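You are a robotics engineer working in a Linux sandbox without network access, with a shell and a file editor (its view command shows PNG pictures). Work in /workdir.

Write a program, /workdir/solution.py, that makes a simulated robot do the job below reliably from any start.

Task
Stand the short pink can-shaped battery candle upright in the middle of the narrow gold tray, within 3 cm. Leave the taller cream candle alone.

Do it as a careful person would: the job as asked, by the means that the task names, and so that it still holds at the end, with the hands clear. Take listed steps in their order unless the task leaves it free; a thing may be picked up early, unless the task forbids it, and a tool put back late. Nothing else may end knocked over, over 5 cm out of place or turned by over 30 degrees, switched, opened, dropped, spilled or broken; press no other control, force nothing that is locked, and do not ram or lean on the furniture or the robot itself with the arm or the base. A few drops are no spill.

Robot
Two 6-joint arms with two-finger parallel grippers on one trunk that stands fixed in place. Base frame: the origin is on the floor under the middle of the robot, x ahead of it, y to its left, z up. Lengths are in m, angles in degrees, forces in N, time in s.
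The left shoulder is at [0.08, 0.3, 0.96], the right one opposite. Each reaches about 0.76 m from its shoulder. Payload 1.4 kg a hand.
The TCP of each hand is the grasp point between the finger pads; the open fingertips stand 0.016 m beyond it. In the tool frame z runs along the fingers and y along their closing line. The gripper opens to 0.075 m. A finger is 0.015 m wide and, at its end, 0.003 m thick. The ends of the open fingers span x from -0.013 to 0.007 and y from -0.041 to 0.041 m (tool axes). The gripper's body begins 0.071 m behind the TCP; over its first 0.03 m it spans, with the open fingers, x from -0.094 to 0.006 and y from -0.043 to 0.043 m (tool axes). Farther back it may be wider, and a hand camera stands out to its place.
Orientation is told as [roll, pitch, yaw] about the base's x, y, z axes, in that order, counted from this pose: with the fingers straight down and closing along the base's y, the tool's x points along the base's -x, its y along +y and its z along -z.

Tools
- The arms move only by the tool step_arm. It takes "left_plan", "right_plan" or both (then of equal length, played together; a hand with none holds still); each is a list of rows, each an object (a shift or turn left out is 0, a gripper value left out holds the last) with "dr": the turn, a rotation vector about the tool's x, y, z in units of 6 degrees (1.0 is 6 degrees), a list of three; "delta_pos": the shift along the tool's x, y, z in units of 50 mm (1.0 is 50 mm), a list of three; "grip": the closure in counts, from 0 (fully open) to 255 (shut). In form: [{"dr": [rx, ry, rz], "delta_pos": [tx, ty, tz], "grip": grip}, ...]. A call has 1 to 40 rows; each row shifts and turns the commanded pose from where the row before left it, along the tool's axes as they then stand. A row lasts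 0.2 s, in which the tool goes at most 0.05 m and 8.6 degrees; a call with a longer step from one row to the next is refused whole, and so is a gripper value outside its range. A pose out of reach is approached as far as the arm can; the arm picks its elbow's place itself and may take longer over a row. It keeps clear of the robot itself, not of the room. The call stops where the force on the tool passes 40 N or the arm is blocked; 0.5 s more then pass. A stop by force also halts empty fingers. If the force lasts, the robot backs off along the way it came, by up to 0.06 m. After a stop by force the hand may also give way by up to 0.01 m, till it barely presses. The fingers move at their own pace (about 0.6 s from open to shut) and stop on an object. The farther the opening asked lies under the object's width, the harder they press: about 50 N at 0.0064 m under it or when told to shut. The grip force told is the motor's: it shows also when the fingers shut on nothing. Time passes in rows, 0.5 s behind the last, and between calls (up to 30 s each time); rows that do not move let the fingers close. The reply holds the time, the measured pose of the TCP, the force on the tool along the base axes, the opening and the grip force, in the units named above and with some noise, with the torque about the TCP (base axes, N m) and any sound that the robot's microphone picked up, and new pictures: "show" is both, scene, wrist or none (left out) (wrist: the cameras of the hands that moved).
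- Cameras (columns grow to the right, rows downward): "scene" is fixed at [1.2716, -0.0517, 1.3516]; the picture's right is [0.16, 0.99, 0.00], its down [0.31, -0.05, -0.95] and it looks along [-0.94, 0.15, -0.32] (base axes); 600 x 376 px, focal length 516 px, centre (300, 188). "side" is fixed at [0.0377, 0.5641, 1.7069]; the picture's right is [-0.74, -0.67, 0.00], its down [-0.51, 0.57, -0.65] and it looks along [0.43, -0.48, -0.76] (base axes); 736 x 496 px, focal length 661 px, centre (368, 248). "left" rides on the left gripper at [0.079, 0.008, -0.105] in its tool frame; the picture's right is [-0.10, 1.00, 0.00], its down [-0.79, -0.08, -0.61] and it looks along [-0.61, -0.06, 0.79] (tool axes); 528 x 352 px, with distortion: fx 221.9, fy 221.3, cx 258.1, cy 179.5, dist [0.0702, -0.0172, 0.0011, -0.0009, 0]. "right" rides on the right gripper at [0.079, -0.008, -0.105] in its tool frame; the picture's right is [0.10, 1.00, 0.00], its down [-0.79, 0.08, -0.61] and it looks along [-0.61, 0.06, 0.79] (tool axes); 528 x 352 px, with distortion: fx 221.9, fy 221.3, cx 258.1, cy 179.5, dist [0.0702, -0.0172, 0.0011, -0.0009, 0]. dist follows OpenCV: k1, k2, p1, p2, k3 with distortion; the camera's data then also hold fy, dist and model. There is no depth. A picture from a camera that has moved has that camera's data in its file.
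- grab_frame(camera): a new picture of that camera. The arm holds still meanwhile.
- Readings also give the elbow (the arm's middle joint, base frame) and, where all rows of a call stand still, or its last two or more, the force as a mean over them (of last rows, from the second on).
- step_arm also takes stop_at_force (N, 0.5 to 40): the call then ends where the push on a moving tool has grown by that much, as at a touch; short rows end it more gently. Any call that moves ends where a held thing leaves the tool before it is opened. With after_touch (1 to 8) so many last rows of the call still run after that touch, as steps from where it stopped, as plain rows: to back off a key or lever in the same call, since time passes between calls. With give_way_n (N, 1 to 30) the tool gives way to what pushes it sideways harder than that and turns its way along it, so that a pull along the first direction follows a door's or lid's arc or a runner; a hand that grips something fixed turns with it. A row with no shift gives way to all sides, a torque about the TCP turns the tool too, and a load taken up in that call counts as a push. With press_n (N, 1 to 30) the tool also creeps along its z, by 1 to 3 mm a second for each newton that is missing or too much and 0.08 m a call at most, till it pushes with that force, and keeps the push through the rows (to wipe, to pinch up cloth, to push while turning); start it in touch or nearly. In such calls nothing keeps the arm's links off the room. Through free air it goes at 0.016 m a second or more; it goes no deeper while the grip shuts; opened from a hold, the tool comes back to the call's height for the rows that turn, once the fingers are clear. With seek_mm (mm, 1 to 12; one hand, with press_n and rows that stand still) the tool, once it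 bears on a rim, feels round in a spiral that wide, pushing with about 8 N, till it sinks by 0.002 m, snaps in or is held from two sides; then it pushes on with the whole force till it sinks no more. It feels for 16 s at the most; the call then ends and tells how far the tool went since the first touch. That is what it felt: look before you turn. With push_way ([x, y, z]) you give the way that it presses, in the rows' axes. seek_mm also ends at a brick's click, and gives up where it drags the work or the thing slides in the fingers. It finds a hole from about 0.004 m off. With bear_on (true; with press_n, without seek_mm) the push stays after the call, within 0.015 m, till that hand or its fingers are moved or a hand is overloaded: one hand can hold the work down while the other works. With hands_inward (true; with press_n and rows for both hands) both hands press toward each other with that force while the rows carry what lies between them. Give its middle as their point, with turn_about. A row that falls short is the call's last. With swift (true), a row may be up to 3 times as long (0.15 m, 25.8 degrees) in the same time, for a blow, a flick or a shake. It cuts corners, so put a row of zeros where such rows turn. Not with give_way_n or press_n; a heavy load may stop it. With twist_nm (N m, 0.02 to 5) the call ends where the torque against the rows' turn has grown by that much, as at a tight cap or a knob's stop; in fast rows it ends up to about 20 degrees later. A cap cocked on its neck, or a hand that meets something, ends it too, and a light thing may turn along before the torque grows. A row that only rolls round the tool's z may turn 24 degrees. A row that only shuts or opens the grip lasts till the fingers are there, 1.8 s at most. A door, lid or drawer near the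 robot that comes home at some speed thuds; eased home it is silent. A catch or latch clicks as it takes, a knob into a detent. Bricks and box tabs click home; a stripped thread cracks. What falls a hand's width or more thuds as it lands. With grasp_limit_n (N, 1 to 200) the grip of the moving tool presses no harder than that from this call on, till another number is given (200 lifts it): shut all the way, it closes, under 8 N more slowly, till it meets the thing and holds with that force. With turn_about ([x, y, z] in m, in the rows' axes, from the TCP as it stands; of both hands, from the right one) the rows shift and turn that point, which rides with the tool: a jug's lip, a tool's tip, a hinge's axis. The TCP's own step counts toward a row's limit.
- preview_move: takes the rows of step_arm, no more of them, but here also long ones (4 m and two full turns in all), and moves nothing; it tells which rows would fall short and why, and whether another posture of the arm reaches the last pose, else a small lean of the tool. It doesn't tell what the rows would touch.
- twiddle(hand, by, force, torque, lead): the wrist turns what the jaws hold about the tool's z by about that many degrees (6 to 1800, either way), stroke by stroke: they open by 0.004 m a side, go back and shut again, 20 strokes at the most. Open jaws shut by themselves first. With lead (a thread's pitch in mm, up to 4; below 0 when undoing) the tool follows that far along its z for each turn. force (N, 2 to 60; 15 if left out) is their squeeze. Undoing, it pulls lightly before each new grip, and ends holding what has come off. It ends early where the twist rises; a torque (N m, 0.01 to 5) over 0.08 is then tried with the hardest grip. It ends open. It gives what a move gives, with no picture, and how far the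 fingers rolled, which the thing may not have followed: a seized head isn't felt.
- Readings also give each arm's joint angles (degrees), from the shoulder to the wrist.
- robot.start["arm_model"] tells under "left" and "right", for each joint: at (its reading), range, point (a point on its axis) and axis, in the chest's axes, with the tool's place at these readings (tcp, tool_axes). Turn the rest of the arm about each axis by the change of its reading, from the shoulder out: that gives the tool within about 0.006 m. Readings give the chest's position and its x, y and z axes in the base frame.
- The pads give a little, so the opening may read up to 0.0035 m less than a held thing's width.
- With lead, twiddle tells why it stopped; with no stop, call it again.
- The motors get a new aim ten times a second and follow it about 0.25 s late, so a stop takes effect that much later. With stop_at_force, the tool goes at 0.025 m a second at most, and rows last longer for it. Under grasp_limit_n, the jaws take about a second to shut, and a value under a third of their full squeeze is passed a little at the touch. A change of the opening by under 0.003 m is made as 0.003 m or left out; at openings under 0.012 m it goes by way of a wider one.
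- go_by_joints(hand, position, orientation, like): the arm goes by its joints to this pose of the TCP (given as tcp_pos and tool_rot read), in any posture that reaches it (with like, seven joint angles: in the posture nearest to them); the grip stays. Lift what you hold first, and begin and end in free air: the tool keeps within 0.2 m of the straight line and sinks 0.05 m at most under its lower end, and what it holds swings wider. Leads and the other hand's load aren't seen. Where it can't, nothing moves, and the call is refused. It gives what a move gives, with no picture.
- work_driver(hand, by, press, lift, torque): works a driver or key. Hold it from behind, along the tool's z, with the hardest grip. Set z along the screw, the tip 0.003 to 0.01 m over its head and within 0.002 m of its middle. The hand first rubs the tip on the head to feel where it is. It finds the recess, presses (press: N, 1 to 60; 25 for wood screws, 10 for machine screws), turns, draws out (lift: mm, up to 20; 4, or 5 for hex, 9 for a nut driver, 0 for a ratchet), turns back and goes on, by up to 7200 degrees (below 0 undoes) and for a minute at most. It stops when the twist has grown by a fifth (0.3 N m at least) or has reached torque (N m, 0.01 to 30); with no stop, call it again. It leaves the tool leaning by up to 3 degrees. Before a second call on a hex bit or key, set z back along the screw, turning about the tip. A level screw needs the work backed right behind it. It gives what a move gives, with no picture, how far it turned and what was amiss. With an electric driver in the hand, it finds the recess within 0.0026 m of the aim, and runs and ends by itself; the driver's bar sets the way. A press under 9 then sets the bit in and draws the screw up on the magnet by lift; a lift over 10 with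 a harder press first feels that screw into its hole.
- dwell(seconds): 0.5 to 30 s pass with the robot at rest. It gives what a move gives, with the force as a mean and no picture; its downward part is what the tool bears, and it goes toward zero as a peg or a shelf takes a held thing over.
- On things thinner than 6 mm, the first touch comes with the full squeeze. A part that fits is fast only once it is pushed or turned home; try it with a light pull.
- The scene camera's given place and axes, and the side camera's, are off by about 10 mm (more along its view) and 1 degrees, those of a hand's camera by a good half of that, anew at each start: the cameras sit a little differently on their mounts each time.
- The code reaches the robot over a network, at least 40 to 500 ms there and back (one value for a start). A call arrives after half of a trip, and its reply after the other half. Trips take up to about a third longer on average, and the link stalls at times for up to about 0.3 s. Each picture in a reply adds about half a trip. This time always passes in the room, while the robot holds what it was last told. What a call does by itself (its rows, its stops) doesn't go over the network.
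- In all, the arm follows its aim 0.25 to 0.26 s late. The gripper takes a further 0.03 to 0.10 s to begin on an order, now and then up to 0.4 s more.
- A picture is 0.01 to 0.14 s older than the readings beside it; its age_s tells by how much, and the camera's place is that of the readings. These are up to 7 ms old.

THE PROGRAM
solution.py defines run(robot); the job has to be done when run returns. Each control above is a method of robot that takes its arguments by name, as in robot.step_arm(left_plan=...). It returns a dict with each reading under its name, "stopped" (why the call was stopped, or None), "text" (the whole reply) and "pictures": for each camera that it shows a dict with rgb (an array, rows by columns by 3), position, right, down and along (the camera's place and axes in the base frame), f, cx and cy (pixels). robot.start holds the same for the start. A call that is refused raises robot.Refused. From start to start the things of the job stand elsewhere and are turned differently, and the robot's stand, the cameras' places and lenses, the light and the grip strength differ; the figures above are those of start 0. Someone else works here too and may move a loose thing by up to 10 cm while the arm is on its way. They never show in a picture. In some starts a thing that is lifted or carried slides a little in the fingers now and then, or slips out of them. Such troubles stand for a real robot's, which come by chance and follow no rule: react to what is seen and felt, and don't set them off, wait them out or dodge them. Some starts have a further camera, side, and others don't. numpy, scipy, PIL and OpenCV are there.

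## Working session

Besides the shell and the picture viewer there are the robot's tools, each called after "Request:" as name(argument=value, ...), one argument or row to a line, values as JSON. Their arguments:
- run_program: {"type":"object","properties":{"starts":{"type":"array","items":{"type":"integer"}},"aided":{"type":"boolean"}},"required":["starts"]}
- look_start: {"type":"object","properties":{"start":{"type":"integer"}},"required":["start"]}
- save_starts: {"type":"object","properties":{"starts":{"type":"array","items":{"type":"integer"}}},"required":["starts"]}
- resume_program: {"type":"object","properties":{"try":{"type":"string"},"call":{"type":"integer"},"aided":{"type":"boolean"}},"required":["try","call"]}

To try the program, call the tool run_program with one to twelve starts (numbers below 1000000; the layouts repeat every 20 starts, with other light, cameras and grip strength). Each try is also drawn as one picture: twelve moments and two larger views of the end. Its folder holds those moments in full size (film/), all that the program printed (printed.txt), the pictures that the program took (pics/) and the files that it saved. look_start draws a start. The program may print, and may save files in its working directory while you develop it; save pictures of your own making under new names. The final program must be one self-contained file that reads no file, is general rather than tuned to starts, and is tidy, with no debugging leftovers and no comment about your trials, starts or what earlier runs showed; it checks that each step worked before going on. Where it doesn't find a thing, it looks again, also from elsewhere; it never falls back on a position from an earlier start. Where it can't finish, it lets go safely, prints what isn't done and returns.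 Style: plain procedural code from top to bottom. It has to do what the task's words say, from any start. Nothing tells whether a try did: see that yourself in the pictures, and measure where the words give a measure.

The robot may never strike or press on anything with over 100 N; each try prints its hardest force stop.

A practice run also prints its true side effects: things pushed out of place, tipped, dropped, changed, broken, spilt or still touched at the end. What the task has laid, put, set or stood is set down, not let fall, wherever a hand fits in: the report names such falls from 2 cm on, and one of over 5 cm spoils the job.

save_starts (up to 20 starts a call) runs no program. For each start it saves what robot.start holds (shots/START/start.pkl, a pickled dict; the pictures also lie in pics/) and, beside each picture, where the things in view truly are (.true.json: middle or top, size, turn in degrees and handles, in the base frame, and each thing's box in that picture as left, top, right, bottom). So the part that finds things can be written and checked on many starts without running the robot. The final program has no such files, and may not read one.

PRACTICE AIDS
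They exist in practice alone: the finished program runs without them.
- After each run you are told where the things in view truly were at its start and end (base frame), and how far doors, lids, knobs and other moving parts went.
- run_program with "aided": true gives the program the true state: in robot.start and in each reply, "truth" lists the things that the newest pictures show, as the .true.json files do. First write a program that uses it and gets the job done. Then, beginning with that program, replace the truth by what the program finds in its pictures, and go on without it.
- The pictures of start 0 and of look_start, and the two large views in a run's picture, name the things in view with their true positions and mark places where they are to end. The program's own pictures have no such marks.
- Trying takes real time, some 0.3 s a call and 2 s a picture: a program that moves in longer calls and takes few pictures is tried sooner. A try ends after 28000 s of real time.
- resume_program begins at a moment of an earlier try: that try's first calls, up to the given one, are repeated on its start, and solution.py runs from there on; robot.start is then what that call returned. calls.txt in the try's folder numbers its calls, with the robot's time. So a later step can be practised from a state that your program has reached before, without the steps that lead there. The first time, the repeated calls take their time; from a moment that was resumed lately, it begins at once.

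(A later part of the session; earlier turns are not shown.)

```bash
cd /workdir && ls && wc -l dev/*.py && cat dev/build.sh && cat dev/act.py
```

```text
dev
pics
runs
shots
solution.py
start0
   540 dev/act.py
   467 dev/act_v1.py
   508 dev/act_v2.py
    24 dev/brief.py
    35 dev/col.py
    24 dev/hand.py
    10 dev/maps.py
    15 dev/mont.py
    33 dev/play.py
   304 dev/see.py
   268 dev/see_v1.py
   298 dev/see_v2.py
    18 dev/show.py
    76 dev/spy.py
    15 dev/summ.py
    10 dev/t2.py
    22 dev/t3.py
    10 dev/t4.py
    31 dev/t_cal.py
    19 dev/t_cream.py
    12 dev/t_fing.py
    13 dev/t_fing2.py
    25 dev/t_fixed.py
    15 dev/t_one.py
    28 dev/t_pose.py
    28 dev/t_riv.py
    25 dev/t_track.py
    23 dev/tip.py
    10 dev/viz.py
  2906 total
cd /workdir; cat dev/see.py dev/act.py dev/spy.py > solution.py; python3 -c "import solution"


SIDES = {"left": 1, "right": -1}
# Heights of the carried candle's foot: low enough that it stays in the fingers if it slides down to what is under it.
OVER_COUNTER = 0.017
OVER_RIM = 0.029
# How far the soft joints fall short in a lift.
LAG = 0.015
# Asks for an opening a centimetre under the candle's width: a full squeeze, yet emptied fingers can't reach its button.
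GRIP = 44
TRAY_FLOOR = 0.004
FLAME = 0.025
AHEAD = np.array([0.62, 0.0, COUNTER])
# Outermost points of one half of the hand, its camera and its wrist, in the tool frame.
HALF_HAND = np.array([
    [0, 41, 16], [4, 50, -20], [4, 68, -50], [-35, 68, -45], [-75, 68, -45], [-94, 43, -85], [6, 43, -85], [30, 8, -120],
    [60, 10, -120], [90, 20, -100], [104, 20, -118], [-20, 22, -140], [-20, 22, -190], [-20, 35, -240],
]) / 1000
HAND = np.vstack([HALF_HAND, HALF_HAND * [1, -1, 1]])
# Stages of the way in: how far the TCP is before and over the grasp, its greatest lean, and the errors allowed there.
STAGES = [
    (0.14, 0.14, 46, [0.06, 0.05, 0.05]),
    (0.11, 0.06, 56, [0.02, 0.02, 0.02]),
    (0.06, 0.003, 66, [0.01, 0.004, 0.008]),
    (0.036, 0, 66, [0.005, 0.0015, 0.005]),
    (0.024, 0, 66, [0.005, 0.0012, 0.004]),
    (0, 0, 66, [0.005, 0.003, 0.005]),
]


def base_of(side):
    return np.array([0.06, 0.3 * SIDES[side], 0.96])


def heading_to(side, place):
    x, y = place[:2] - base_of(side)[:2]
    return np.arctan2(y, x)


def leaning(heading, lean):
    """Tool axes with the fingers leaning from straight down toward heading, and closing level."""
    return turn(heading * UP) @ turn([0, -lean, 0]) @ np.diag([-1.0, 1.0, -1.0])


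def before(place, heading, back, above):
    return place[:3] + [-back * np.cos(heading), -back * np.sin(heading), above]


def slack(side, tcp, axes):
    """How much farther the arm could stretch in this pose."""
    wrist = tcp + axes @ [-0.044, 0, -0.167] - base_of(side)
    out = unit(wrist * [1, 1, 0])
    across = np.cross(UP, out)
    link = unit(axes[:, 2] - across * (across @ axes[:, 2]))
    return 0.516 - np.linalg.norm(wrist - 0.074 * link - 0.02 * out)


def gap_to(things, kind, points):
    """Distance of points from the tray or the cream candle."""
    if kind not in things:
        return np.ones(points.shape[:-1])
    beside = shape_distance(SHAPES[kind], points[..., :2] - things[kind][:2], things[kind][5])
    return np.maximum(beside, points[..., 2] - COUNTER - SHAPES[kind][3] - FLAME * (kind == "cream"))


def step(robot, arm, rows):
    reading = robot.step_arm(**{arm["side"] + "_plan": rows + [{}]})
    arm["tcp"], arm["axes"] = tool_pose(reading, arm["side"])
    arm["opening"] = reading[arm["side"] + "_grip_width"]
    r = reading; odd = [l for l in r["text"].split("\n") if "reach" in l or "heard" in l]  #DBG
    if r["stopped"] or odd: print("   !!", r["time"], r["stopped"], odd)  #DBG
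    arm["dbg"] = "w %.1f/%.0f q3 %.0f F %s" % (arm["opening"] * 1000, r[arm["side"] + "_finger_force"], r[arm["side"] + "_joint angles"][3], np.round(r[arm["side"] + "_wrist_force"]).astype(int))  #DBG
    return not reading["stopped"]


def true_pose(arm):
    return arm["tcp"] + arm["state"][9:], turn(arm["state"][6:9]) @ arm["axes"]


def move(robot, arm, tcp, axes=None, stride=0.03):
    """Takes the hand straight to a true pose, short of a stretched arm. False if it was stopped."""
    tcp = tcp - arm["state"][9:]
    axes = arm["axes"] if axes is None else turn(arm["state"][6:9]).T @ axes
    tcp = before(tcp, heading_to(arm["side"], tcp), max(0.008 - slack(arm["side"], tcp, axes), 0), 0)
    shift, spin = tcp - arm["tcp"], rotvec_of(arm["axes"].T @ axes)
    if np.linalg.norm(spin) < 0.014:
        spin = np.zeros(3)
    count = int(np.clip(np.ceil(max(np.linalg.norm(shift) / stride, np.linalg.norm(spin) / 0.1)), 1, 38))
    shifts = [shift @ arm["axes"] @ turn(spin * i / count) / count for i in range(count)]
    drift = np.sqrt(np.linalg.norm(shift) + 0.3 * np.linalg.norm(spin) + 0.005)
    if np.trace(arm["spread"][6:9, 6:9]) < 0.01:
        arm["spread"] = arm["spread"] + spread_of([0.001, 0.001, 0], 0, 0.05 * drift, 0.012 * drift)
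    return step(robot, arm, [{"delta_pos": (s / 0.05).tolist(), "dr": (np.degrees(spin) / count / 6).tolist()} for s in shifts])


def face(robot, arm, place, outward=0):
    """Holds the hand high near its shoulder with its camera on a place, or so many degrees outward of it."""
    base = base_of(arm["side"])
    heading = heading_to(arm["side"], place) + np.radians(outward * SIDES[arm["side"]])
    far = ramp(np.linalg.norm(place[:2] - base[:2]), 0.36, 0.6)
    tcp, axes = before(base, heading, -0.22 - 0.05 * far, 0.17 + 0.05 * far), leaning(heading, np.radians(30 + 10 * far))
    move(robot, arm, tcp + arm["state"][9:], turn(arm["state"][6:9]) @ axes, 0.04)


def park(robot, arm):
    face(robot, arm, AHEAD, 60)


def raise_arm(robot, side):
    tcp, axes = tool_pose(robot.start, side)
    arm = {"side": side, "tcp": tcp, "axes": axes, "counter_colour": None, "mounts": []}
    arm.update(state=np.zeros(12), spread=spread_of(0, 0, 0.06, 0.008))
    step(robot, arm, [{"grip": 0}])
    if tcp[2] < 1.0:
        move(robot, arm, np.array([tcp[0] - 0.02, tcp[1], 1.0]))
    move(robot, arm, np.array([min(tcp[0], 0.3), tcp[1], 1.14]), leaning(heading_to(side, tcp), np.radians(32)))
    park(robot, arm)
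    return arm


def hand_view(robot, arm, mask=True):
    """A new view from the hand's camera, its mount corrected by where the open fingers show."""
    picture = robot.grab_frame(camera=arm["side"])["pictures"][arm["side"]]
    view = make_view(picture, arm["counter_colour"], arm["tcp"])
    arm["counter_colour"] = view["counter_colour"]
    if arm["opening"] > 0.074 and len(arm["mounts"]) < 5:
        fit = fit_fingers(view, arm["tcp"], arm["axes"])
        if fit["share"] > 0.75:
            arm["mounts"].append(fit["state"][6:].reshape(2, 3) @ arm["axes"])
        else: print("  fingers %.2f" % fit["share"], arm["side"])  #DBG
    if arm["mounts"]:
        spin, shift = np.median(arm["mounts"], 0) @ arm["axes"].T
        view.update(position=view["position"] + shift, axes=turn(spin) @ view["axes"])
    edge = arm["tcp"] + np.vstack([HAND_EDGE, HAND_EDGE[::-1] * [1, -1, 1]]) @ arm["axes"].T
    view["hand"] = project(view, edge)
    return without(view, view["hand"]) if mask else view


def fixed_views(robot, cameras):
    return [(make_view(robot.grab_frame(camera=name)["pictures"][name]), camera) for name, camera in cameras.items()]


def fuse(fits, size):
    """The mean of the fits' first numbers, each weighted by how sure it is."""
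    weights = [np.linalg.inv(fit["spread"][:size, :size]) * merit(fit) ** 4 for fit in fits]
    return np.linalg.solve(sum(weights), sum(weight @ fit["state"][:size] for weight, fit in zip(weights, fits)))


def support(fits):
    return sum((merit(fit) / 2) ** 3 for fit in fits.values())


def locate(views, kind):
    """The place of a thing on which the views agree best, or None, and its fit in each view that shows it there."""
    found = [(fit, i) for i, (view, camera) in enumerate(views) for fit in search(view, kind, camera) if merit(fit) > 0.6]
    near = 0.06 if kind == "tray" else 0.04
    groups = [{i: fit for fit, i in reversed(found) if np.linalg.norm(fit["state"][:2] - seed["state"][:2]) < near} for seed, _ in found]
    fits = max(groups, key=support, default={})
    for i, (view, camera) in enumerate(views): keep("locate", view, kind, fits.get(i), camera)  #DBG
    if support(fits) < 0.35:
        print("  no", kind, support(fits))  #DBG
        return None, {}
    place = np.array([*fuse(fits.values(), 2), COUNTER, 0, 0, max(fits.values(), key=merit)["state"][5]])
    rival = max([support(g) for g, (f, _) in zip(groups, found) if np.linalg.norm(f["state"][:2] - place[:2]) > 0.13], default=0)  #DBG
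    print("  ", kind, (place[:2] - true_places().get(kind, place)[:2]) * 1000, "support %.2f rival %.2f" % (support(fits), rival), {i: round(float(merit(f)), 1) for i, f in fits.items()})  #DBG
    return place, fits


def anchor(views, tray, fits):
    """Each camera that shows the tray well learns its own error from it."""
    for i, fit in fits.items():
        view, camera = views[i]
        if merit(fit) > 1.2:
            prior, spread = prior_at("tray", np.append(tray[:5], fit["state"][5]), 0.002, camera)
            fit = fit_outline(view, "tray", prior, spread, fit["state"], reaches=(4, 3, 3))
            camera.update(state=fit["state"], spread=fit["spread"])


def on_tray(things, place):
    return gap_to(things, "tray", place[:3]) < RADIUS


def pose_on_tray(views, place):
    """The pink candle's foot and tilt where it may be standing in the tray or leaning on its rim, which hides its foot."""
    views = [(dict(view, hidden_below=SHAPES["tray"][3]), camera) for view, camera in views]
    for _ in range(3):
        fits = [fit_outline(view, "pink", *prior_at("pink", place, 0.015, camera, 0.25)) for view, camera in views]
        fits = [fit for fit in fits if merit(fit) > 0.8]
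        if fits:
            place = np.append(fuse(fits, 5), 0)
    print("  pose z %.1f tilt" % ((place[2] - COUNTER) * 1000), np.degrees(place[3:5]), true_places().get("tilt"), [round(float(merit(f)), 1) for f in fits])  #DBG
    return place


def survey(robot, arms, cameras, focus):
    """Where the tray and the two candles stand, looking again from elsewhere while one is missing or in doubt."""
    things, sureness = {}, dict.fromkeys(SHAPES, 0)
    for outward in (0, 25, -25):
        views = []
        for arm in arms.values():
            face(robot, arm, focus, outward)
            arm.update(counter_colour=None, state=np.zeros(12), spread=spread_of(0, 0, 0.06, 0.008))
            views.append((hand_view(robot, arm), arm))
            park(robot, arm)
        for camera in cameras.values():
            camera.update(state=np.zeros(12), spread=spread_of(0, 0, 0.015, 0.007))
        views += fixed_views(robot, cameras)
        for kind in SHAPES:
            place, fits = locate(views, kind)
            if support(fits) > min(sureness[kind], 0.7):
                things[kind], sureness[kind] = place, support(fits)
                if kind == "tray":
                    anchor(views, place, fits)
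                elif kind == "pink" and on_tray(things, place):
                    things[kind] = pose_on_tray(views, place)
        if min(sureness["tray"], sureness["pink"]) > 0.7 and (sureness["cream"] > 0.7 or stands_in_middle(things)):
            break
    return things, views


def is_tilted(place):
    return np.linalg.norm(place[3:5]) > np.radians(6)


def stands_in_middle(things):
    off = things["pink"][:3] - things["tray"][:3] - TRAY_FLOOR * UP
    T = true_places()  #DBG
    if np.linalg.norm(off) < 0.1: print("  off", off * 1000, "true", (T["pink"][:3] - T["tray"][:3]) * 1000 if "tray" in T else "")  #DBG
    return np.linalg.norm(off[:2]) < 0.02 and off[2] < 0.007 and not is_tilted(things["pink"])


def bare_spot(things, views):
    """A patch of bare counter on the candle's way that both arms reach well, or None."""
    room = np.zeros(GRID.shape[:2])
    for view, camera in views:
        bare = top_down(corrected(view, camera["state"]), "bare", 0) > 0.5
        room = np.maximum(room, cv2.distanceTransform(bare.astype(np.uint8), cv2.DIST_L2, 5) * CELL)
    points = np.insert(GRID, 2, COUNTER, -1)
    free = (room > 0.06) & (gap_to(things, "tray", points) > 0.075) & (gap_to(things, "cream", points) > 0.09)
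    free &= GRID[..., 0] > min(things["pink"][0], things["tray"][0]) - 0.12
    reach = np.max([np.linalg.norm(GRID - base_of(side)[:2], axis=-1) for side in SIDES], 0)
    way = sum(np.linalg.norm(GRID - things[kind][:2], axis=-1) for kind in ("pink", "tray"))
    cost = np.maximum(reach, 0.55) + 0.15 * way - 0.5 * np.minimum(room, 0.08)
    return points[free][np.argmin(cost[free])] if free.any() else None


def plan_carry(side, start, goal, things):
    """How this arm best carries the candle from start to goal: leaning little, and clear of the other things."""
    best = {"cost": np.inf}
    pulls = [0] if on_tray(things, start) else [0, 0.03, 0.08, 0.13]
    for swing_in, swing_out, pull in product(np.radians([0, -20, 20, -40, 40]), np.radians([0, -25, 25]), pulls):
        cost = 2 * (swing_in ** 2 + swing_out ** 2) + 10 * pull
        if cost >= best["cost"]:
            continue
        first, last = heading_to(side, start) + swing_in, heading_to(side, goal) + swing_out
        route = [(start, first, back, above) for back, above, _, _ in STAGES[:3]]
        route += [(start, first, 0, 0), (start, first, pull, OVER_COUNTER), (goal, last, 0, OVER_RIM), (goal, last, 0, 0), (goal, last, 0.1, 0.07)]
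        for degrees in range(40, 65):
            lean, height = np.radians(degrees), np.interp(degrees, [50, 64], [0.054, 0.068])
            spare = min(slack(side, before(*stop) + height * UP, leaning(stop[1], lean)) for stop in route[3:6])
            if spare > 0.022:
                break
        corners = np.array([[*before(*stop), stop[1]] for stop in route])
        feet = np.linspace(corners[:-1], corners[1:], 10, axis=1).reshape(-1, 4)
        hand = np.array([foot[:3] + height * UP + HAND @ leaning(foot[3], lean).T for foot in feet])
        cream = min(gap_to(things, "cream", hand).min(), gap_to(things, "cream", feet[30:60, :3]).min() - RADIUS)
        nearest = min(np.linalg.norm(place[:2] - base_of(side)[:2]) for place in (start, goal))
        faults = [(degrees - 48) / 10, (0.022 - spare) / 0.005, (0.035 - cream) / 0.012,
                  (0.025 - gap_to(things, "tray", hand).min()) / 0.01, (0.36 - nearest) / 0.04]
        cost += np.square(np.maximum(faults, 0)).sum()
        if cost < best["cost"] and spare > 0 and cream > 0:
            best = {"cost": cost, "side": side, "goal": goal, "lean": lean, "height": height, "swings": (swing_in, swing_out), "pull": pull}
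            best["cream"] = cream  #DBG
    return best


def plan_next(things, views):
    """The next carry: straight into the tray, or to a spot on the counter where the other arm takes over."""
    def cheapest(start, goal):
        return min((plan_carry(side, start, goal, things) for side in SIDES), key=lambda plan: plan["cost"])

    plan = dict(cheapest(things["pink"], things["tray"]), into_tray=True)
    spot = bare_spot(things, views) if plan["cost"] > 1 else None
    if spot is not None and np.linalg.norm(spot - things["pink"][:3]) > 0.03:
        first = cheapest(things["pink"], spot)
        if first["cost"] + cheapest(spot, things["tray"])["cost"] + 1 < plan["cost"]:
            return dict(first, into_tray=False)
    return plan if np.isfinite(plan["cost"]) else None


def follow(arm, view, kind):
    """Updates the followed thing's place and the hand's error from a view. False if the thing isn't seen there."""
    if sample(view["clear"], outline_in_view(view, kind, arm["state"])[1][None]).sum() < 35:
        arm["fit"] = "unseen"  #DBG
        return False
    fit = fit_outline(view, kind, arm["state"], arm["spread"])
    if fit["match"] < 0.8:
        guesses = np.random.default_rng(0).multivariate_normal(arm["state"], arm["spread"], 8)
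        fit = max([fit] + [fit_outline(view, kind, arm["state"], arm["spread"], guess, (24, 16, 12, 8, 5, 3, 3)) for guess in guesses], key=merit)
    keep("follow", view, kind, fit, arm)  #DBG
    arm["fit"] = "m%.2f v%.2f u%.1f" % (fit["match"], fit["in_view"], fit["surprise"])  #DBG
    if fit["match"] < 0.45 or fit["surprise"] > 5:
        print("   lost", kind, arm["fit"])  #DBG
        return False
    arm.update(state=fit["state"], spread=fit["spread"])
    return True


def reach_around(robot, arm, plan, place):
    """Steers the open fingers round the candle by the hand's camera. False if it isn't there or they don't get round."""
    arm["state"], arm["spread"] = prior_at("pink", place, 0.015, arm, 0.06 * is_tilted(place))
    heading = heading_to(arm["side"], place) + plan["swings"][0]
    frame = turn(heading * UP)

    def aim(back, above):
        return before(arm["state"][:3] + plan["height"] * turn(arm["state"][3:6])[:, 2], heading, back, above)

    stage = 0
    for _ in range(30):
        back, above, greatest_lean, allowed = STAGES[stage]
        sideways, outward, _ = arm["state"][3:6] @ frame
        lean = plan["lean"] - arm["state"][6:9] @ frame[:, 1] - min(outward, 0)
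        lean = min(lean, max(plan["lean"] + 0.02, np.radians(55)), np.radians(greatest_lean))
        if not move(robot, arm, aim(back, above), turn(sideways * frame[:, 0]) @ leaning(heading, lean), 0.03 if stage < 2 else 0.008):
            return False
        if not follow(arm, hand_view(robot, arm, mask=stage < 3), "pink") or np.linalg.norm(arm["state"][:2] - place[:2]) > 0.04:
            return False
        error = (aim(back, above) - true_pose(arm)[0]) @ frame
        print(" in", stage, error * 1000, "E", np.degrees(arm["state"][6:9] @ frame), arm["fit"], "est-true", (arm["state"][:3] - true_places().get("pink", place)[:3]) @ frame * 1000, arm["dbg"])  #DBG
        if (abs(error) < allowed).all() and (stage < 2 or arm["mounts"]):
            stage += 1
        elif back == 0 and (error[0] > 0.008 or abs(error[1]) > allowed[1]):
            stage = 2
        if stage == len(STAGES):
            return True
    return False


def holding(arm):
    return 0.067 < arm["opening"] < 0.0738


def grasp(robot, arm):
    tcp, axes = true_pose(arm)
    arm["held"] = (arm["state"][:3] - tcp) @ axes, axes.T
    step(robot, arm, [{"grip": GRIP}, {}])
    return holding(arm)


def held_foot(arm, axes=None):
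    """The middle of the held candle's foot, at the height of its lowest edge; with axes, if the hand were turned so."""
    tcp, now = true_pose(arm)
    axes = now if axes is None else axes
    return tcp + axes @ arm["held"][0] - RADIUS * np.linalg.norm((axes @ arm["held"][1])[:2, 2]) * UP


def grip_height(arm):
    return -arm["held"][0] @ arm["held"][1][:, 2]


def check_hold(robot, arm):
    """Measures how the candle sits in the fingers. Gives the view past it, or None if it is gone."""
    if not holding(arm):
        return None
    view = hand_view(robot, arm, mask=False)
    axes = arm["axes"] @ arm["held"][1]
    fits = []
    for slide in (0, 0.01, -0.01, 0.02, 0.03, 0.04):
        prior = np.concatenate([arm["tcp"] + arm["axes"] @ arm["held"][0] - slide * axes[:, 2], rotvec_of(axes), np.zeros(6)])
        fits.append(fit_outline(view, "pink", prior, spread_of(0.006, 0.06, 0, 0)))
        if fits[-1]["match"] > 0.75:
            break
    fit = max(fits, key=merit)
    keep("held", view, "pink", fit, arm)  #DBG
    arm["hfit"] = "h%.2f" % fit["match"]  #DBG
    if fit["match"] > 0.4:
        arm["held"] = (fit["state"][:3] - arm["tcp"]) @ arm["axes"], arm["axes"].T @ turn(fit["state"][3:6])
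    outline = cv2.convexHull(outline_in_view(view, "pink", fit["state"])[1].astype(np.float32))[:, 0]
    return without(without(view, view["hand"]), outline)


def heading_of(axes):
    return np.arctan2(-axes[0, 1], axes[1, 1])


def move_foot(robot, arm, foot, heading=None, stride=0.009):
    """Takes the held candle's foot to a place. With a heading, the hand turns that way and rights the candle as far as its reach allows."""
    tcp, axes = true_pose(arm)
    if heading is not None:
        axes = turn(np.cross(axes @ arm["held"][1][:, 2], UP)) @ axes
        axes = turn((heading - heading_of(axes)) * UP) @ axes
        spare = slack(arm["side"], arm["tcp"] + foot - held_foot(arm, axes), turn(arm["state"][6:9]).T @ axes)
        more_lean = min(np.radians(7) * ramp(spare, 0.016, -0.016), np.radians(66) - np.arccos(-axes[2, 2]))
        axes = turn(-more_lean * axes[:, 1]) @ axes
    return move(robot, arm, tcp + foot - held_foot(arm, axes), axes, stride)


def watch_tray(robot, arm, view, cameras):
    """Follows the tray past the held candle, and searches for it with all cameras if that fails. True if the hand sees it."""
    if follow(arm, view, "tray"):
        return True
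    place, _ = locate(fixed_views(robot, cameras) + [(view, arm)], "tray")
    if place is None:
        return False
    trial = dict(zip(("state", "spread"), prior_at("tray", place, 0.015, arm)))
    seen = follow(trial, view, "tray")
    if seen or np.linalg.norm(place[:2] - arm["state"][:2]) > 0.03:
        print("  tray anew", (place[:2] - arm["state"][:2]) * 1000, seen)  #DBG
        arm.update(trial)
    return seen


def report(tag, arm, heading):  #DBG
    T = true_places(); frame = turn(arm["state"][3:6])  #DBG
    true = (T["pink"][:3] - T["tray"][:3]) @ frame * 1000 if "tray" in T else ""  #DBG
    print(tag, "grip %.1f" % (grip_height(arm) * 1000), arm["hfit"], "foot", (held_foot(arm) - arm["state"][:3]) @ frame * 1000, "true", true, T.get("tilt"), arm["fit"], arm["dbg"])  #DBG


def carry(robot, arm, plan, things, cameras):
    """Carries the candle in short hops, checking the hold and the tray after each.

    True if it got to the goal. False if it has left the fingers, or is to be set down where it is and taken anew."""
    heading = heading_of(true_pose(arm)[1])
    detour = before(held_foot(arm), heading, plan["pull"], 0)
    arm["state"], arm["spread"] = prior_at("tray", things["tray"], 0.015, arm)
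    height = OVER_RIM if on_tray(things, held_foot(arm)) else OVER_COUNTER
    moved = move_foot(robot, arm, np.append(held_foot(arm)[:2], COUNTER + height + LAG))
    for _ in range(40):
        view = check_hold(robot, arm)
        if view is None:
            return False
        seen = watch_tray(robot, arm, view, cameras)
        report(" go", arm, heading)  #DBG
        things["tray"] = arm["state"][:6].copy()
        foot = held_foot(arm)
        rim_gap = shape_distance(SHAPES["tray"], foot[:2] - things["tray"][:2], things["tray"][5]) - RADIUS
        if rim_gap > 0.005 + 0.01 * (not seen) and (grip_height(arm) > plan["height"] + 0.012 or not moved):
            return False
        goal = things["tray"] if plan["into_tray"] else plan["goal"]
        if detour is not None and np.linalg.norm((detour - foot)[:2]) < 0.018:
            detour = None
        way = (goal if detour is None else detour)[:2] - foot[:2]
        if np.linalg.norm(way) < 0.009:
            break
        hop = np.clip(min(rim_gap, gap_to(things, "cream", foot) - RADIUS + 0.01), 0.022, 0.045)
        sagging = slack(arm["side"], arm["tcp"], arm["axes"]) < 0.045
        height = OVER_RIM if rim_gap < hop + 0.015 or sagging else OVER_COUNTER
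        if foot[2] - COUNTER < (0.022 if rim_gap < hop else 0.004):
            hop = 0
        share = min(hop / np.linalg.norm(way), 1)
        if detour is None:
            heading += share * (heading_to(arm["side"], goal) + plan["swings"][1] - heading)
        moved = move_foot(robot, arm, np.append(foot[:2] + share * way, COUNTER + height), heading)
    return True


def lower(robot, arm, shift=None):
    """Lowers the candle till it bears on something: straight down, or in the tray at shift from its centre line.

    True if it got down to the counter or the tray's floor."""
    spot = np.append(held_foot(arm)[:2], COUNTER)
    stalls = 0
    for attempt in range(20):
        foot, height = held_foot(arm), arm["tcp"][2]
        across = turn(arm["state"][3:6])[:, 1]
        if shift is not None:
            spot = arm["state"][:3] + shift * across + TRAY_FLOOR * UP
        drop = np.clip((foot[2] - spot[2]) / 2, 0.005, 0.008)
        beside = shift is not None and abs((foot - spot) @ across) > (0.003 if attempt < 8 else 0.007)
        if beside and 0.015 < foot[2] - spot[2] < 0.026:
            drop = 0
        move_foot(robot, arm, np.append(spot[:2], foot[2] - drop), stride=0.004)
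        view = check_hold(robot, arm)
        if view is None:
            return False
        follow(arm, view, "tray")
        report(" dn", arm, 0)  #DBG
        stalls = stalls + 1 if drop and height - arm["tcp"][2] < 0.35 * drop else 0
        if stalls > (shift is None) and held_foot(arm)[2] - spot[2] < 0.003 * min(stalls, 2):
            return True
        if stalls > 3:
            break
    return False


def set_in_tray(robot, arm):
    """Lowers the candle between the long rims, lifting it and trying beside that if it catches on one. True if it is in."""
    for shift in (0, 0.005, -0.005):
        if lower(robot, arm, shift):
            return True
        if not holding(arm):
            break
        print("  CAUGHT")  #DBG
        move_foot(robot, arm, np.append(held_foot(arm)[:2], COUNTER + OVER_RIM + LAG))
    return False


def put_down(robot, arm, plan, things, cameras):
    """Brings the held candle to rest at the plan's goal, or on the counter if it slides on the way or won't go into the tray."""
    if carry(robot, arm, plan, things, cameras) and plan["into_tray"]:
        if set_in_tray(robot, arm) or not holding(arm):
            return
        carry(robot, arm, dict(plan, goal=things["pink"], into_tray=False, pull=0, swings=plan["swings"][::-1]), things, cameras)
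    if holding(arm):
        lower(robot, arm)


def withdraw(robot, arm):
    """Opens the fingers, draws them off the candle, back and up, and parks the arm. Tells where they were."""
    step(robot, arm, [{"grip": 0}, {}])
    tcp, axes = true_pose(arm)
    move(robot, arm, before(tcp, heading_of(axes), 0.035, 0.02), stride=0.006)
    move(robot, arm, before(tcp, heading_of(axes), 0.11, COUNTER + 0.17 - tcp[2]), stride=0.02)
    face(robot, arm, AHEAD)
    park(robot, arm)
    return tcp


def run(robot):
    arms = {side: raise_arm(robot, side) for side in SIDES}
    cameras = {name: {} for name in ("scene", "side") if name in robot.start["pictures"]}
    focus = AHEAD
    for tries_left in range(12, -1, -1):
        things, views = survey(robot, arms, cameras, focus)
        if "pink" not in things or "tray" not in things:
            print("Not done: the standing pink candle or the gold tray can't be found.")
            return
        if stands_in_middle(things):
            print("Done: the pink candle stands in the middle of the gold tray.")
            return
        plan = plan_next(things, views) if tries_left else None
        if plan is None:
            print("Not done: the pink candle can't be brought to the middle of the gold tray.")
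            return
        print("PLAN", plan["side"], "tray" if plan["into_tray"] else plan["goal"] * 1000, "lean %.0f cost %.1f pull %.2f cream %.3f" % (np.degrees(plan["lean"]), plan["cost"], plan["pull"], plan["cream"]), np.degrees(plan["swings"]))  #DBG
        arm = arms[plan["side"]]
        face(robot, arm, AHEAD)
        if reach_around(robot, arm, plan, things["pink"]) and grasp(robot, arm):
            put_down(robot, arm, plan, things, cameras)
        focus = (withdraw(robot, arm) + things["tray"][:3]) / 2
```

```bash
cd /workdir && cat dev/see.py dev/spy.py
```

```text
from itertools import product

import cv2
import numpy as np
from scipy.ndimage import uniform_filter1d
from scipy.spatial.transform import Rotation

UP = np.array([0.0, 0.0, 1.0])
COUNTER = 0.92
RADIUS = 0.036
# Upright prisms: half length, half width, corner radius, height, inset of the visible edge at foot and top.
SHAPES = {
    "tray": (0.125, 0.045, 0.006, 0.017, 0.0015, 0.003),
    "pink": (RADIUS, RADIUS, RADIUS, 0.0877, 0.0005, 0.0005),
    "cream": (RADIUS, RADIUS, RADIUS, 0.122, 0.0005, 0.0005),
}
CELL = 0.004
GRID = np.stack(np.meshgrid(np.arange(0.1, 1.0, CELL), np.arange(-0.72, 0.72, CELL), indexing="ij"), -1)
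# The edge of an open finger as its camera sees it, in the tool frame.
FINGER = np.array([[-17.6, 37.5, 4.3], [-7.4, 37.5, 14.3], [3, 37.5, 16], [3, 40.2, 16], [3, 44.3, -10], [3, 48, -19]]) / 1000
HAND_EDGE = np.vstack([[-0.044, 0.0375, -0.031], FINGER, [[0.004, 0.061, -0.04], [0, 0.07, -0.06], [-0.02, 0.052, -0.088]]])


def turn(rotvec):
    return Rotation.from_rotvec(rotvec).as_matrix()


def rotvec_of(matrix):
    return Rotation.from_matrix(matrix).as_rotvec()


def unit(v):
    return v / np.maximum(np.linalg.norm(v, axis=-1, keepdims=True), 1e-9)


def ramp(x, zero, one):
    return np.clip((x - zero) / (one - zero), 0, 1)


def tool_pose(reading, side):
    tilt = Rotation.from_euler("xyz", reading[side + "_tool_rot"], degrees=True).as_matrix()
    return np.array(reading[side + "_tcp_pos"]), tilt @ np.diag([-1.0, 1.0, -1.0])


def project(view, points):
    d = (points - view["position"]) @ view["axes"]
    ahead = d[..., 2:] > 0.01
    x, y = np.moveaxis(np.where(ahead, np.clip(d[..., :2] / np.maximum(d[..., 2:], 0.01), -3, 3), 3), -1, 0)
    k1, k2, p1, p2, k3 = view["dist"]
    r2 = np.minimum(x * x + y * y, 3)
    gain = 1 + r2 * (k1 + r2 * (k2 + r2 * k3))
    u = x * gain + 2 * p1 * x * y + p2 * (r2 + 2 * x * x)
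    v = y * gain + 2 * p2 * x * y + p1 * (r2 + 2 * y * y)
    return np.stack([u, v], -1) * view["focal"] + view["centre"]


def sample(image, pixels):
    return cv2.remap(image, pixels.astype(np.float32), None, cv2.INTER_LINEAR)


def counter_colour_in(view, colour):
    """The counter's colour, which tells the camera's cast. Where the counter is overexposed, the grey hand tells it."""
    middle = GRID[(abs(GRID - [0.6, 0.0]) < [0.15, 0.35]).all(-1)][None, ::3]
    seen = sample(colour, project(view, np.insert(middle, 2, COUNTER, -1)))[0]
    seen = seen[seen[:, 2] > 0]
    wood = seen[(seen[:, 1] > 0.15) & (seen[:, 2] > np.percentile(seen[:, 2], 40))]
    if len(wood) > 50 and np.median(wood[:, 0] + wood[:, 2]) < np.log(250):
        return np.median(wood, 0)
    low = colour[-110:, 110:-110]
    return low[low[..., 2] <= np.median(low[..., 2])].mean(0) + [0.035, 0.115, 1.85]


def make_view(picture, counter_colour=None, pivot=None):
    """A picture with its geometry and, for each kind of thing, how well each pixel has its colour."""
    rgb = picture["rgb"].astype(np.float32)
    view = {
        "position": np.array(picture["position"]),
        "axes": turn(rotvec_of(np.array([picture["right"], picture["down"], picture["along"]]).T)),
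        "focal": np.array([picture["f"], picture.get("fy", picture["f"])]),
        "centre": np.array([picture["cx"], picture["cy"]]),
        "dist": picture.get("dist", np.zeros(5)),
        "rgb": cv2.GaussianBlur(rgb, (0, 0), 0.7),
        "glare": (rgb[..., 1] > 250).mean() > 0.27,
        "hidden_below": -np.inf,
    }
    view["pivot"] = view["position"] if pivot is None else pivot
    rgb = cv2.GaussianBlur(rgb, (0, 0), 0.9)
    r, g, b = np.moveaxis(np.log(rgb + 4), -1, 0)
    colour = np.dstack([r - g, g - b, g])
    view["counter_colour"] = counter_colour_in(view, colour) if counter_colour is None else counter_colour
    red, yellow, light = np.moveaxis(colour - np.float32(view["counter_colour"]), -1, 0)
    clipped = ramp(rgb[..., 0], 245, 252) * ramp(rgb[..., 1], 250, 242)
    bleached = clipped * ramp(yellow, -0.21, -0.17) * ramp(yellow - 0.08 * view["glare"], -0.03, -0.07)
    rosy = red - 0.5 * np.maximum(yellow, 0) - 0.5 * np.maximum(-0.18 - yellow, 0)
    view["pink"] = np.maximum(ramp(rosy, 0.04, 0.12) * ramp(yellow, 0.3, 0.12) * ramp(light, -2.3, -1.9), bleached)
    view["tray"] = ramp(yellow, 0.05, 0.35) * ramp(red, -0.1, -0.02)
    view["brown"] = 0.5 * ramp(light, -0.2, -0.9) * ramp(yellow, -0.08, -0.02) * ramp(red, -0.02, 0.04)
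    view["cream"] = ramp(abs(red), 0.13, 0.08) * ramp(abs(yellow), 0.2, 0.13) * ramp(light, -0.95, -0.75)
    view["fingers"] = ramp(light + np.maximum(red, 0) + np.maximum(yellow, 0), -0.5, -1.3)
    down, right = np.gradient(g)
    grain = np.dstack([down ** 2 - right ** 2, -2 * down * right]) / (down ** 2 + right ** 2 + 0.015 ** 2)[..., None]
    view["grain"] = cv2.GaussianBlur(grain, (0, 0), 1.2)
    edges = cv2.GaussianBlur(ramp(np.hypot(down, right), 0.008, 0.03), (0, 0), 1.2)
    view["bare"] = np.float32((abs(red) < 0.09) & (abs(yellow) < 0.13) & (light > -0.45) & (edges < 0.4))
    view["clear"] = np.ones_like(light)
    return view


def without(view, polygon):
    """The view with a polygon of pixels marked as hidden."""
    corners = [np.round(polygon).astype(np.int32)]
    clear = cv2.polylines(cv2.fillPoly(view["clear"].copy(), corners, 0), corners, True, 0, 2)
    return dict(view, clear=clear, **{kind: view[kind] * clear for kind in SHAPES})


def prism_outline(shape, eye):
    """Points on the silhouette of a prism seen from eye, with their tangents and outward directions."""
    a, b, radius, height, foot_inset, top_inset = shape
    angles = np.radians(np.arange(2.5, 360, 5))
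    normals = np.stack([np.cos(angles), np.sin(angles), 0 * angles], -1)
    corners = np.sign(normals) * [a - radius, b - radius, 0] + radius * normals
    closed = np.vstack([corners, corners[:1]])
    length = np.append(0, np.cumsum(np.linalg.norm(np.diff(closed, axis=0), axis=1)))
    at = np.linspace(0, length[-1], int(length[-1] / 0.003), endpoint=False)
    ring = np.stack([np.interp(at, length, c) for c in closed.T], -1)
    along = unit(np.roll(ring, -1, 0) - np.roll(ring, 1, 0))
    out = np.cross(along, UP)
    facing = ((eye - ring) * out).sum(1) > 0
    parts = []
    for z, sign, inset, face_seen in ((0, -1, foot_inset, eye[2] < 0), (height, 1, top_inset, eye[2] > height)):
        k = facing != face_seen
        parts.append(np.hstack([ring[k] + z * UP - inset * out[k], along[k], out[k] + sign * UP]))
    slope = ((eye - corners) * normals).sum(1)
    for i in np.flatnonzero((slope > 0) != np.roll(slope > 0, 1)):
        j = i if abs(slope[i]) < abs(slope[i - 1]) else i - 1
        parts.append([[*(corners[j] + z * UP), *UP, *normals[j]] for z in np.arange(0.003, height - 0.002, 0.003)])
    return np.split(np.vstack(parts), 3, axis=1)


def finger_outline():
    rows = []
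    for mirror in ([1, 1, 1], [1, -1, 1]):
        outward = [[0, -1, 0], [0, -1, 0], [0, 0, 1], [0, 1, 0], [0, 1, 0]]
        for p, q, out in zip(FINGER * mirror, FINGER[1:] * mirror, np.multiply(outward, mirror)):
            rows += [[*(p + t * (q - p)), *unit(q - p), *out] for t in np.linspace(0.2, 0.8, 6)]
    return np.split(np.array(rows), 3, axis=1)


# A state has 12 numbers: the foot and the turn of a thing, then the camera's error in turn and in place.
def corrected(view, state):
    error = turn(state[6:9])
    return dict(view, position=view["pivot"] + state[9:] + error @ (view["position"] - view["pivot"]), axes=error @ view["axes"])


def pixels_of(view, state, points):
    return project(corrected(view, state), state[:3] + points @ turn(state[3:6]).T)


def outline_in_view(view, kind, state):
    eye = (corrected(view, state)["position"] - state[:3]) @ turn(state[3:6])
    points, along, out = finger_outline() if kind == "fingers" else prism_outline(SHAPES[kind], eye)
    shown = points[:, 2] > view["hidden_below"]
    if kind == "pink" and view["glare"] and eye[2] > SHAPES[kind][3]:
        shown &= out[:, 2] <= 0  # its top is bleached white
    points, along, out = points[shown], along[shown], out[shown]
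    pixels = pixels_of(view, state, points)
    normal = unit(pixels_of(view, state, points + 1e-4 * along) - pixels)[:, ::-1] * [1, -1]
    normal *= np.sign(((pixels_of(view, state, points + 1e-4 * out) - pixels) * normal).sum(1))[:, None]
    return points, pixels, normal


def find_edges(view, kind, pixels, normal, reach):
    """Along each normal: the offset of the thing's edge, how clear it is, and whether the place is in view."""
    steps = np.arange(-reach - 3, reach + 3.1, 0.5)
    at = pixels[:, None] + steps[:, None] * normal[:, None]
    like = uniform_filter1d([sample(view[name], at) for name in (["tray", "brown"] if kind == "tray" else [kind])], 5)
    clear = sample(view["clear"], at)
    clear = np.minimum(clear[:, :-12], clear[:, 12:])
    slope = np.linalg.norm(np.gradient(sample(view["rgb"], at), axis=1), axis=2)[:, 6:-6] * 2
    inside, outside = like[..., 2:-10], like[..., 10:-2]
    contrast = inside[0] * ramp(slope, 2, 10) if kind == "cream" else np.maximum(inside - outside, 0).max(0)
    if kind == "tray":  # an edge with more gold beyond it is a glint on the rim
        contrast *= ramp(np.mean([sample(view[kind], at[:, 6:-6] + k * normal[:, None]) for k in (4, 6, 8)], 0), 0.5, 0.25)
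    steps = steps[6:-6]
    score = np.minimum(contrast, 0.6) ** 2 * slope * np.exp(-0.5 * (steps / reach) ** 2)
    if kind == "fingers":
        clear = np.ones_like(clear)
    best = np.argmax((score * clear)[:, 1:-1], axis=1) + 1
    rows = np.arange(len(pixels))
    low, top, high = (score[rows, best + k] for k in (-1, 0, 1))
    offset = steps[best] + 0.25 * np.clip((high - low) / np.maximum(2 * top - low - high, 1e-6), -1, 1)
    in_view = clear[:, len(steps) // 2] > 0.5
    return offset, ramp(contrast[rows, best], 0.1, 0.4) * clear[rows, best], in_view


def fit_outline(view, kind, prior, spread, guess=None, reaches=(12, 8, 6, 4, 3, 3)):
    """Pulls the thing's outline onto the edges in the picture, starting from what is known (prior, spread)."""
    state = np.array(prior if guess is None else guess)
    known = np.linalg.inv(spread)
    for reach in reaches:
        points, pixels, normal = outline_in_view(view, kind, state)
        offset, weight, in_view = find_edges(view, kind, pixels, normal, reach)
        slopes = np.stack([((pixels_of(view, state + d, points) - pixels) * normal).sum(1) for d in 1e-5 * np.eye(12)], 1) / 1e-5
        step = np.zeros(12)
        for scale in np.linspace(reach / 2, max(reach / 6, 0.7), 4):
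            trust = weight / (1 + ((offset - slopes @ step) / scale) ** 2) ** 2 / 1.5 ** 2
            total = known + slopes.T @ (slopes * trust[:, None])
            step = np.linalg.solve(total, slopes.T @ (trust * offset) + known @ (prior - state))
        state = state + step
    hits = weight * (abs(offset - slopes @ step) < 1.5) * in_view
    return {
        "state": state,
        "spread": np.linalg.inv(total),
        "match": hits.sum() / max(in_view.sum(), 32),
        "share": hits.mean(),
        "in_view": in_view.mean(),  #DBG
        "surprise": np.sqrt((state - prior) @ known @ (state - prior)),
    }


def top_down(view, name, height):
    return sample(view[name], project(view, np.insert(GRID, 2, COUNTER + height, -1)))


def shape_distance(shape, offset, yaw):
    """Distance on the counter from a prism's wall (negative inside) of points at offset from its middle."""
    a, b, radius = shape[:3]
    d = abs(offset @ turn(yaw * UP)[:2, :2]) - [a - radius, b - radius]
    return np.linalg.norm(np.maximum(d, 0), axis=-1) + np.minimum(d.max(-1), 0) - radius


def colour_scores(view, kind, yaws):
    """For each turn and each place on the counter: how well the thing's colour fills its wall and ends beyond it."""
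    shape = SHAPES[kind]
    inside = np.mean([top_down(view, kind, share * shape[3]) for share in ([0.5] if kind == "tray" else [0.2, 0.5, 0.8, 1.0])], 0)
    outside = np.minimum(top_down(view, kind, 0), top_down(view, kind, shape[3]))
    half = int((shape[0] + 0.025) / CELL)
    offset = np.moveaxis(np.mgrid[-half:half + 1, -half:half + 1], 0, -1) * CELL
    scores = []
    for yaw in yaws:
        d = shape_distance(shape, offset, yaw)
        wall, around = (d > -0.007) & (d < 0.001), (d > 0.006) & (d < 0.02)
        scores.append(cv2.filter2D(inside, -1, wall / wall.sum()) - cv2.filter2D(outside, -1, around / around.sum()))
    return scores


def edge_scores(view, kind):
    """For each place on the counter: how well the picture's edges run along the outline of a candle standing there."""
    toward = unit(view["position"][:2] - GRID)
    across = toward[..., ::-1] * [-1, 1]
    half = [(angle, 0) for angle in np.radians([-90, -45, 0, 45])] + [(np.pi / 2, share) for share in (0, 0.25, 0.5, 0.75)]
    corners = [project(view, np.insert(GRID + RADIUS * (np.cos(angle) * toward + np.sin(angle) * across), 2, COUNTER + share * SHAPES[kind][3], -1))
               for angle, share in half + [(angle + np.pi, 1 - share) for angle, share in half]]
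    score = 0
    for p, q in zip(corners, corners[1:] + corners[:1]):
        x, y = np.moveaxis(unit(q - p), -1, 0)
        score += np.clip((sample(view["grain"], (p + q) / 2) * np.dstack([x * x - y * y, 2 * x * y])).sum(-1), -0.1, 0.4)
    return [score * np.mean([top_down(view, kind, share * SHAPES[kind][3]) for share in (0.2, 0.5, 0.8)], 0)]


def rough_places(view, kind, count=5):
    """The places and turns on the counter at which the thing fits best."""
    yaws = np.radians(np.arange(0, 180, 4)) if kind == "tray" else [0.0]
    scores = edge_scores(view, kind) if kind == "cream" else colour_scores(view, kind, yaws)
    best = np.max(scores, 0) * (np.hypot(GRID[..., 0] - 0.06, abs(GRID[..., 1]) - 0.3) < 0.78) * (GRID[..., 0] > 0.25)
    places = []
    for _ in range(count):
        i, j = np.unravel_index(np.argmax(best), best.shape)
        places.append([*GRID[i, j], COUNTER, 0, 0, yaws[np.argmax([s[i, j] for s in scores])]])
        best[np.linalg.norm(GRID - GRID[i, j], axis=-1) < 0.03] = -1
    return np.array(places)


def spread_of(*sigmas):
    return np.diag(np.square(np.maximum(np.concatenate([np.broadcast_to(s, 3) for s in sigmas]), 1e-5)))


def merit(fit):
    return fit["share"] + fit["match"] - 0.01 * fit["surprise"] ** 2


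def prior_at(kind, place, sigma, camera, tilt=0):
    """State and spread for a thing standing near place, keeping what is known of the camera's error."""
    spread = spread_of([sigma, sigma, 0.003 * (kind == "pink") + RADIUS * tilt], [tilt, tilt, 5 * sigma * (kind == "tray")], 0, 0)
    spread[6:, 6:] = camera["spread"][6:, 6:]
    return np.append(place[:6], camera["state"][6:]), spread


def search(view, kind, camera):
    """Fits of the thing at the likeliest places of the whole counter, the best first."""
    places = rough_places(corrected(view, camera["state"]), kind)
    return sorted((fit_outline(view, kind, *prior_at(kind, place, 0.05, camera)) for place in places), key=merit, reverse=True)


def fit_fingers(view, tcp, axes):
    """Finds how a hand's camera sits on its mount from where the open fingers show."""
    prior = np.concatenate([tcp, rotvec_of(axes), np.zeros(6)])
    view = dict(view, pivot=view["position"])
    points, _, normal = outline_in_view(view, "fingers", prior)
    shifts = np.mgrid[-18:19, -18:19, -24:25:3].reshape(3, -1).T / 1000 @ view["axes"].T
    pixels = project(view, tcp + points @ axes.T - shifts[:, None])
    score = (sample(view["fingers"], pixels - 2 * normal) - sample(view["fingers"], pixels + 4 * normal)).sum(1)
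    guess = np.append(prior[:9], shifts[np.argmax(score)])
    return fit_outline(view, "fingers", prior, spread_of(0, 0, 0.008, 0.007), guess, reaches=(6, 4, 3, 3, 3))


import pickle as _pickle, traceback as _tb
np.set_printoptions(precision=1, suppress=True, linewidth=250)
NOSIDE = False
_KEPT, _TRUE, _LAST, _CALLS = [], {}, {}, []


def true_places():
    return dict(_TRUE)


def _note_truth(r):
    for t in r.get("truth") or []:
        if t["name"] == "battery candle":
            k = "pink" if max(t["size"]) < 0.13 else "cream"
        elif t["name"] == "gold candle tray":
            k = "tray"
        else:
            continue
        _TRUE[k] = np.array([*t["centre"][:2], t["centre"][2] - t["size"][2] / 2, 0, 0, np.radians(t["yaw"]) * (k == "tray")])
        if k == "pink":
            _TRUE["tilt"] = t["tilt"]


def keep(tag, view, kind, fit, cam):
    _KEPT.append(dict(cam=_pickle.loads(_pickle.dumps(cam)), tag=tag, kind=kind, fit=_pickle.loads(_pickle.dumps(fit)), true=true_places(), picture=view["_picture"], clear=view["clear"] > 0.5,
                      view={k: view[k] for k in ("position", "axes", "pivot", "counter_colour", "hand") if k in view}, reading=_LAST.get("r")))


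_make_view = make_view


def make_view(picture, *a, **k):
    return dict(_make_view(picture, *a, **k), _picture=picture)


class _Spy:
    def __init__(self, robot):
        self.robot, self.start, self.Refused = robot, robot.start, robot.Refused
        _note_truth(robot.start)
        if NOSIDE:
            self.start = dict(robot.start, pictures={k: v for k, v in robot.start["pictures"].items() if k != "side"})

    def __getattr__(self, name):
        def call(**kw):
            r = getattr(self.robot, name)(**kw)
            _note_truth(r)
            if name == "step_arm":
                _CALLS.append((kw, {k: v for k, v in r.items() if k not in ("pictures", "truth")}))
            if "left_tcp_pos" in r:
                _LAST["r"] = {k: v for k, v in r.items() if k not in ("pictures", "truth", "text")}
            return r
        return call


_run = run
_print = print
_LINES = []


def print(*a):
    _LINES.append(" ".join(("#%d " % (len(_KEPT) - 1) + " ".join(str(x) for x in a)).split()))


def run(robot):
    try:
        _run(_Spy(robot))
    except Exception:
        _LINES.append(_tb.format_exc())
        raise
    finally:
        _pickle.dump(({k: v for k, v in robot.start.items() if k != "pictures"}, _CALLS), open("calls.pkl", "wb"))
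        _pickle.dump(_KEPT, open("log.pkl", "wb"))
        open("debug.txt", "w").write("\n".join(_LINES) + "\n")
        _print(_LINES[-1][-200:] if _LINES else "")
```

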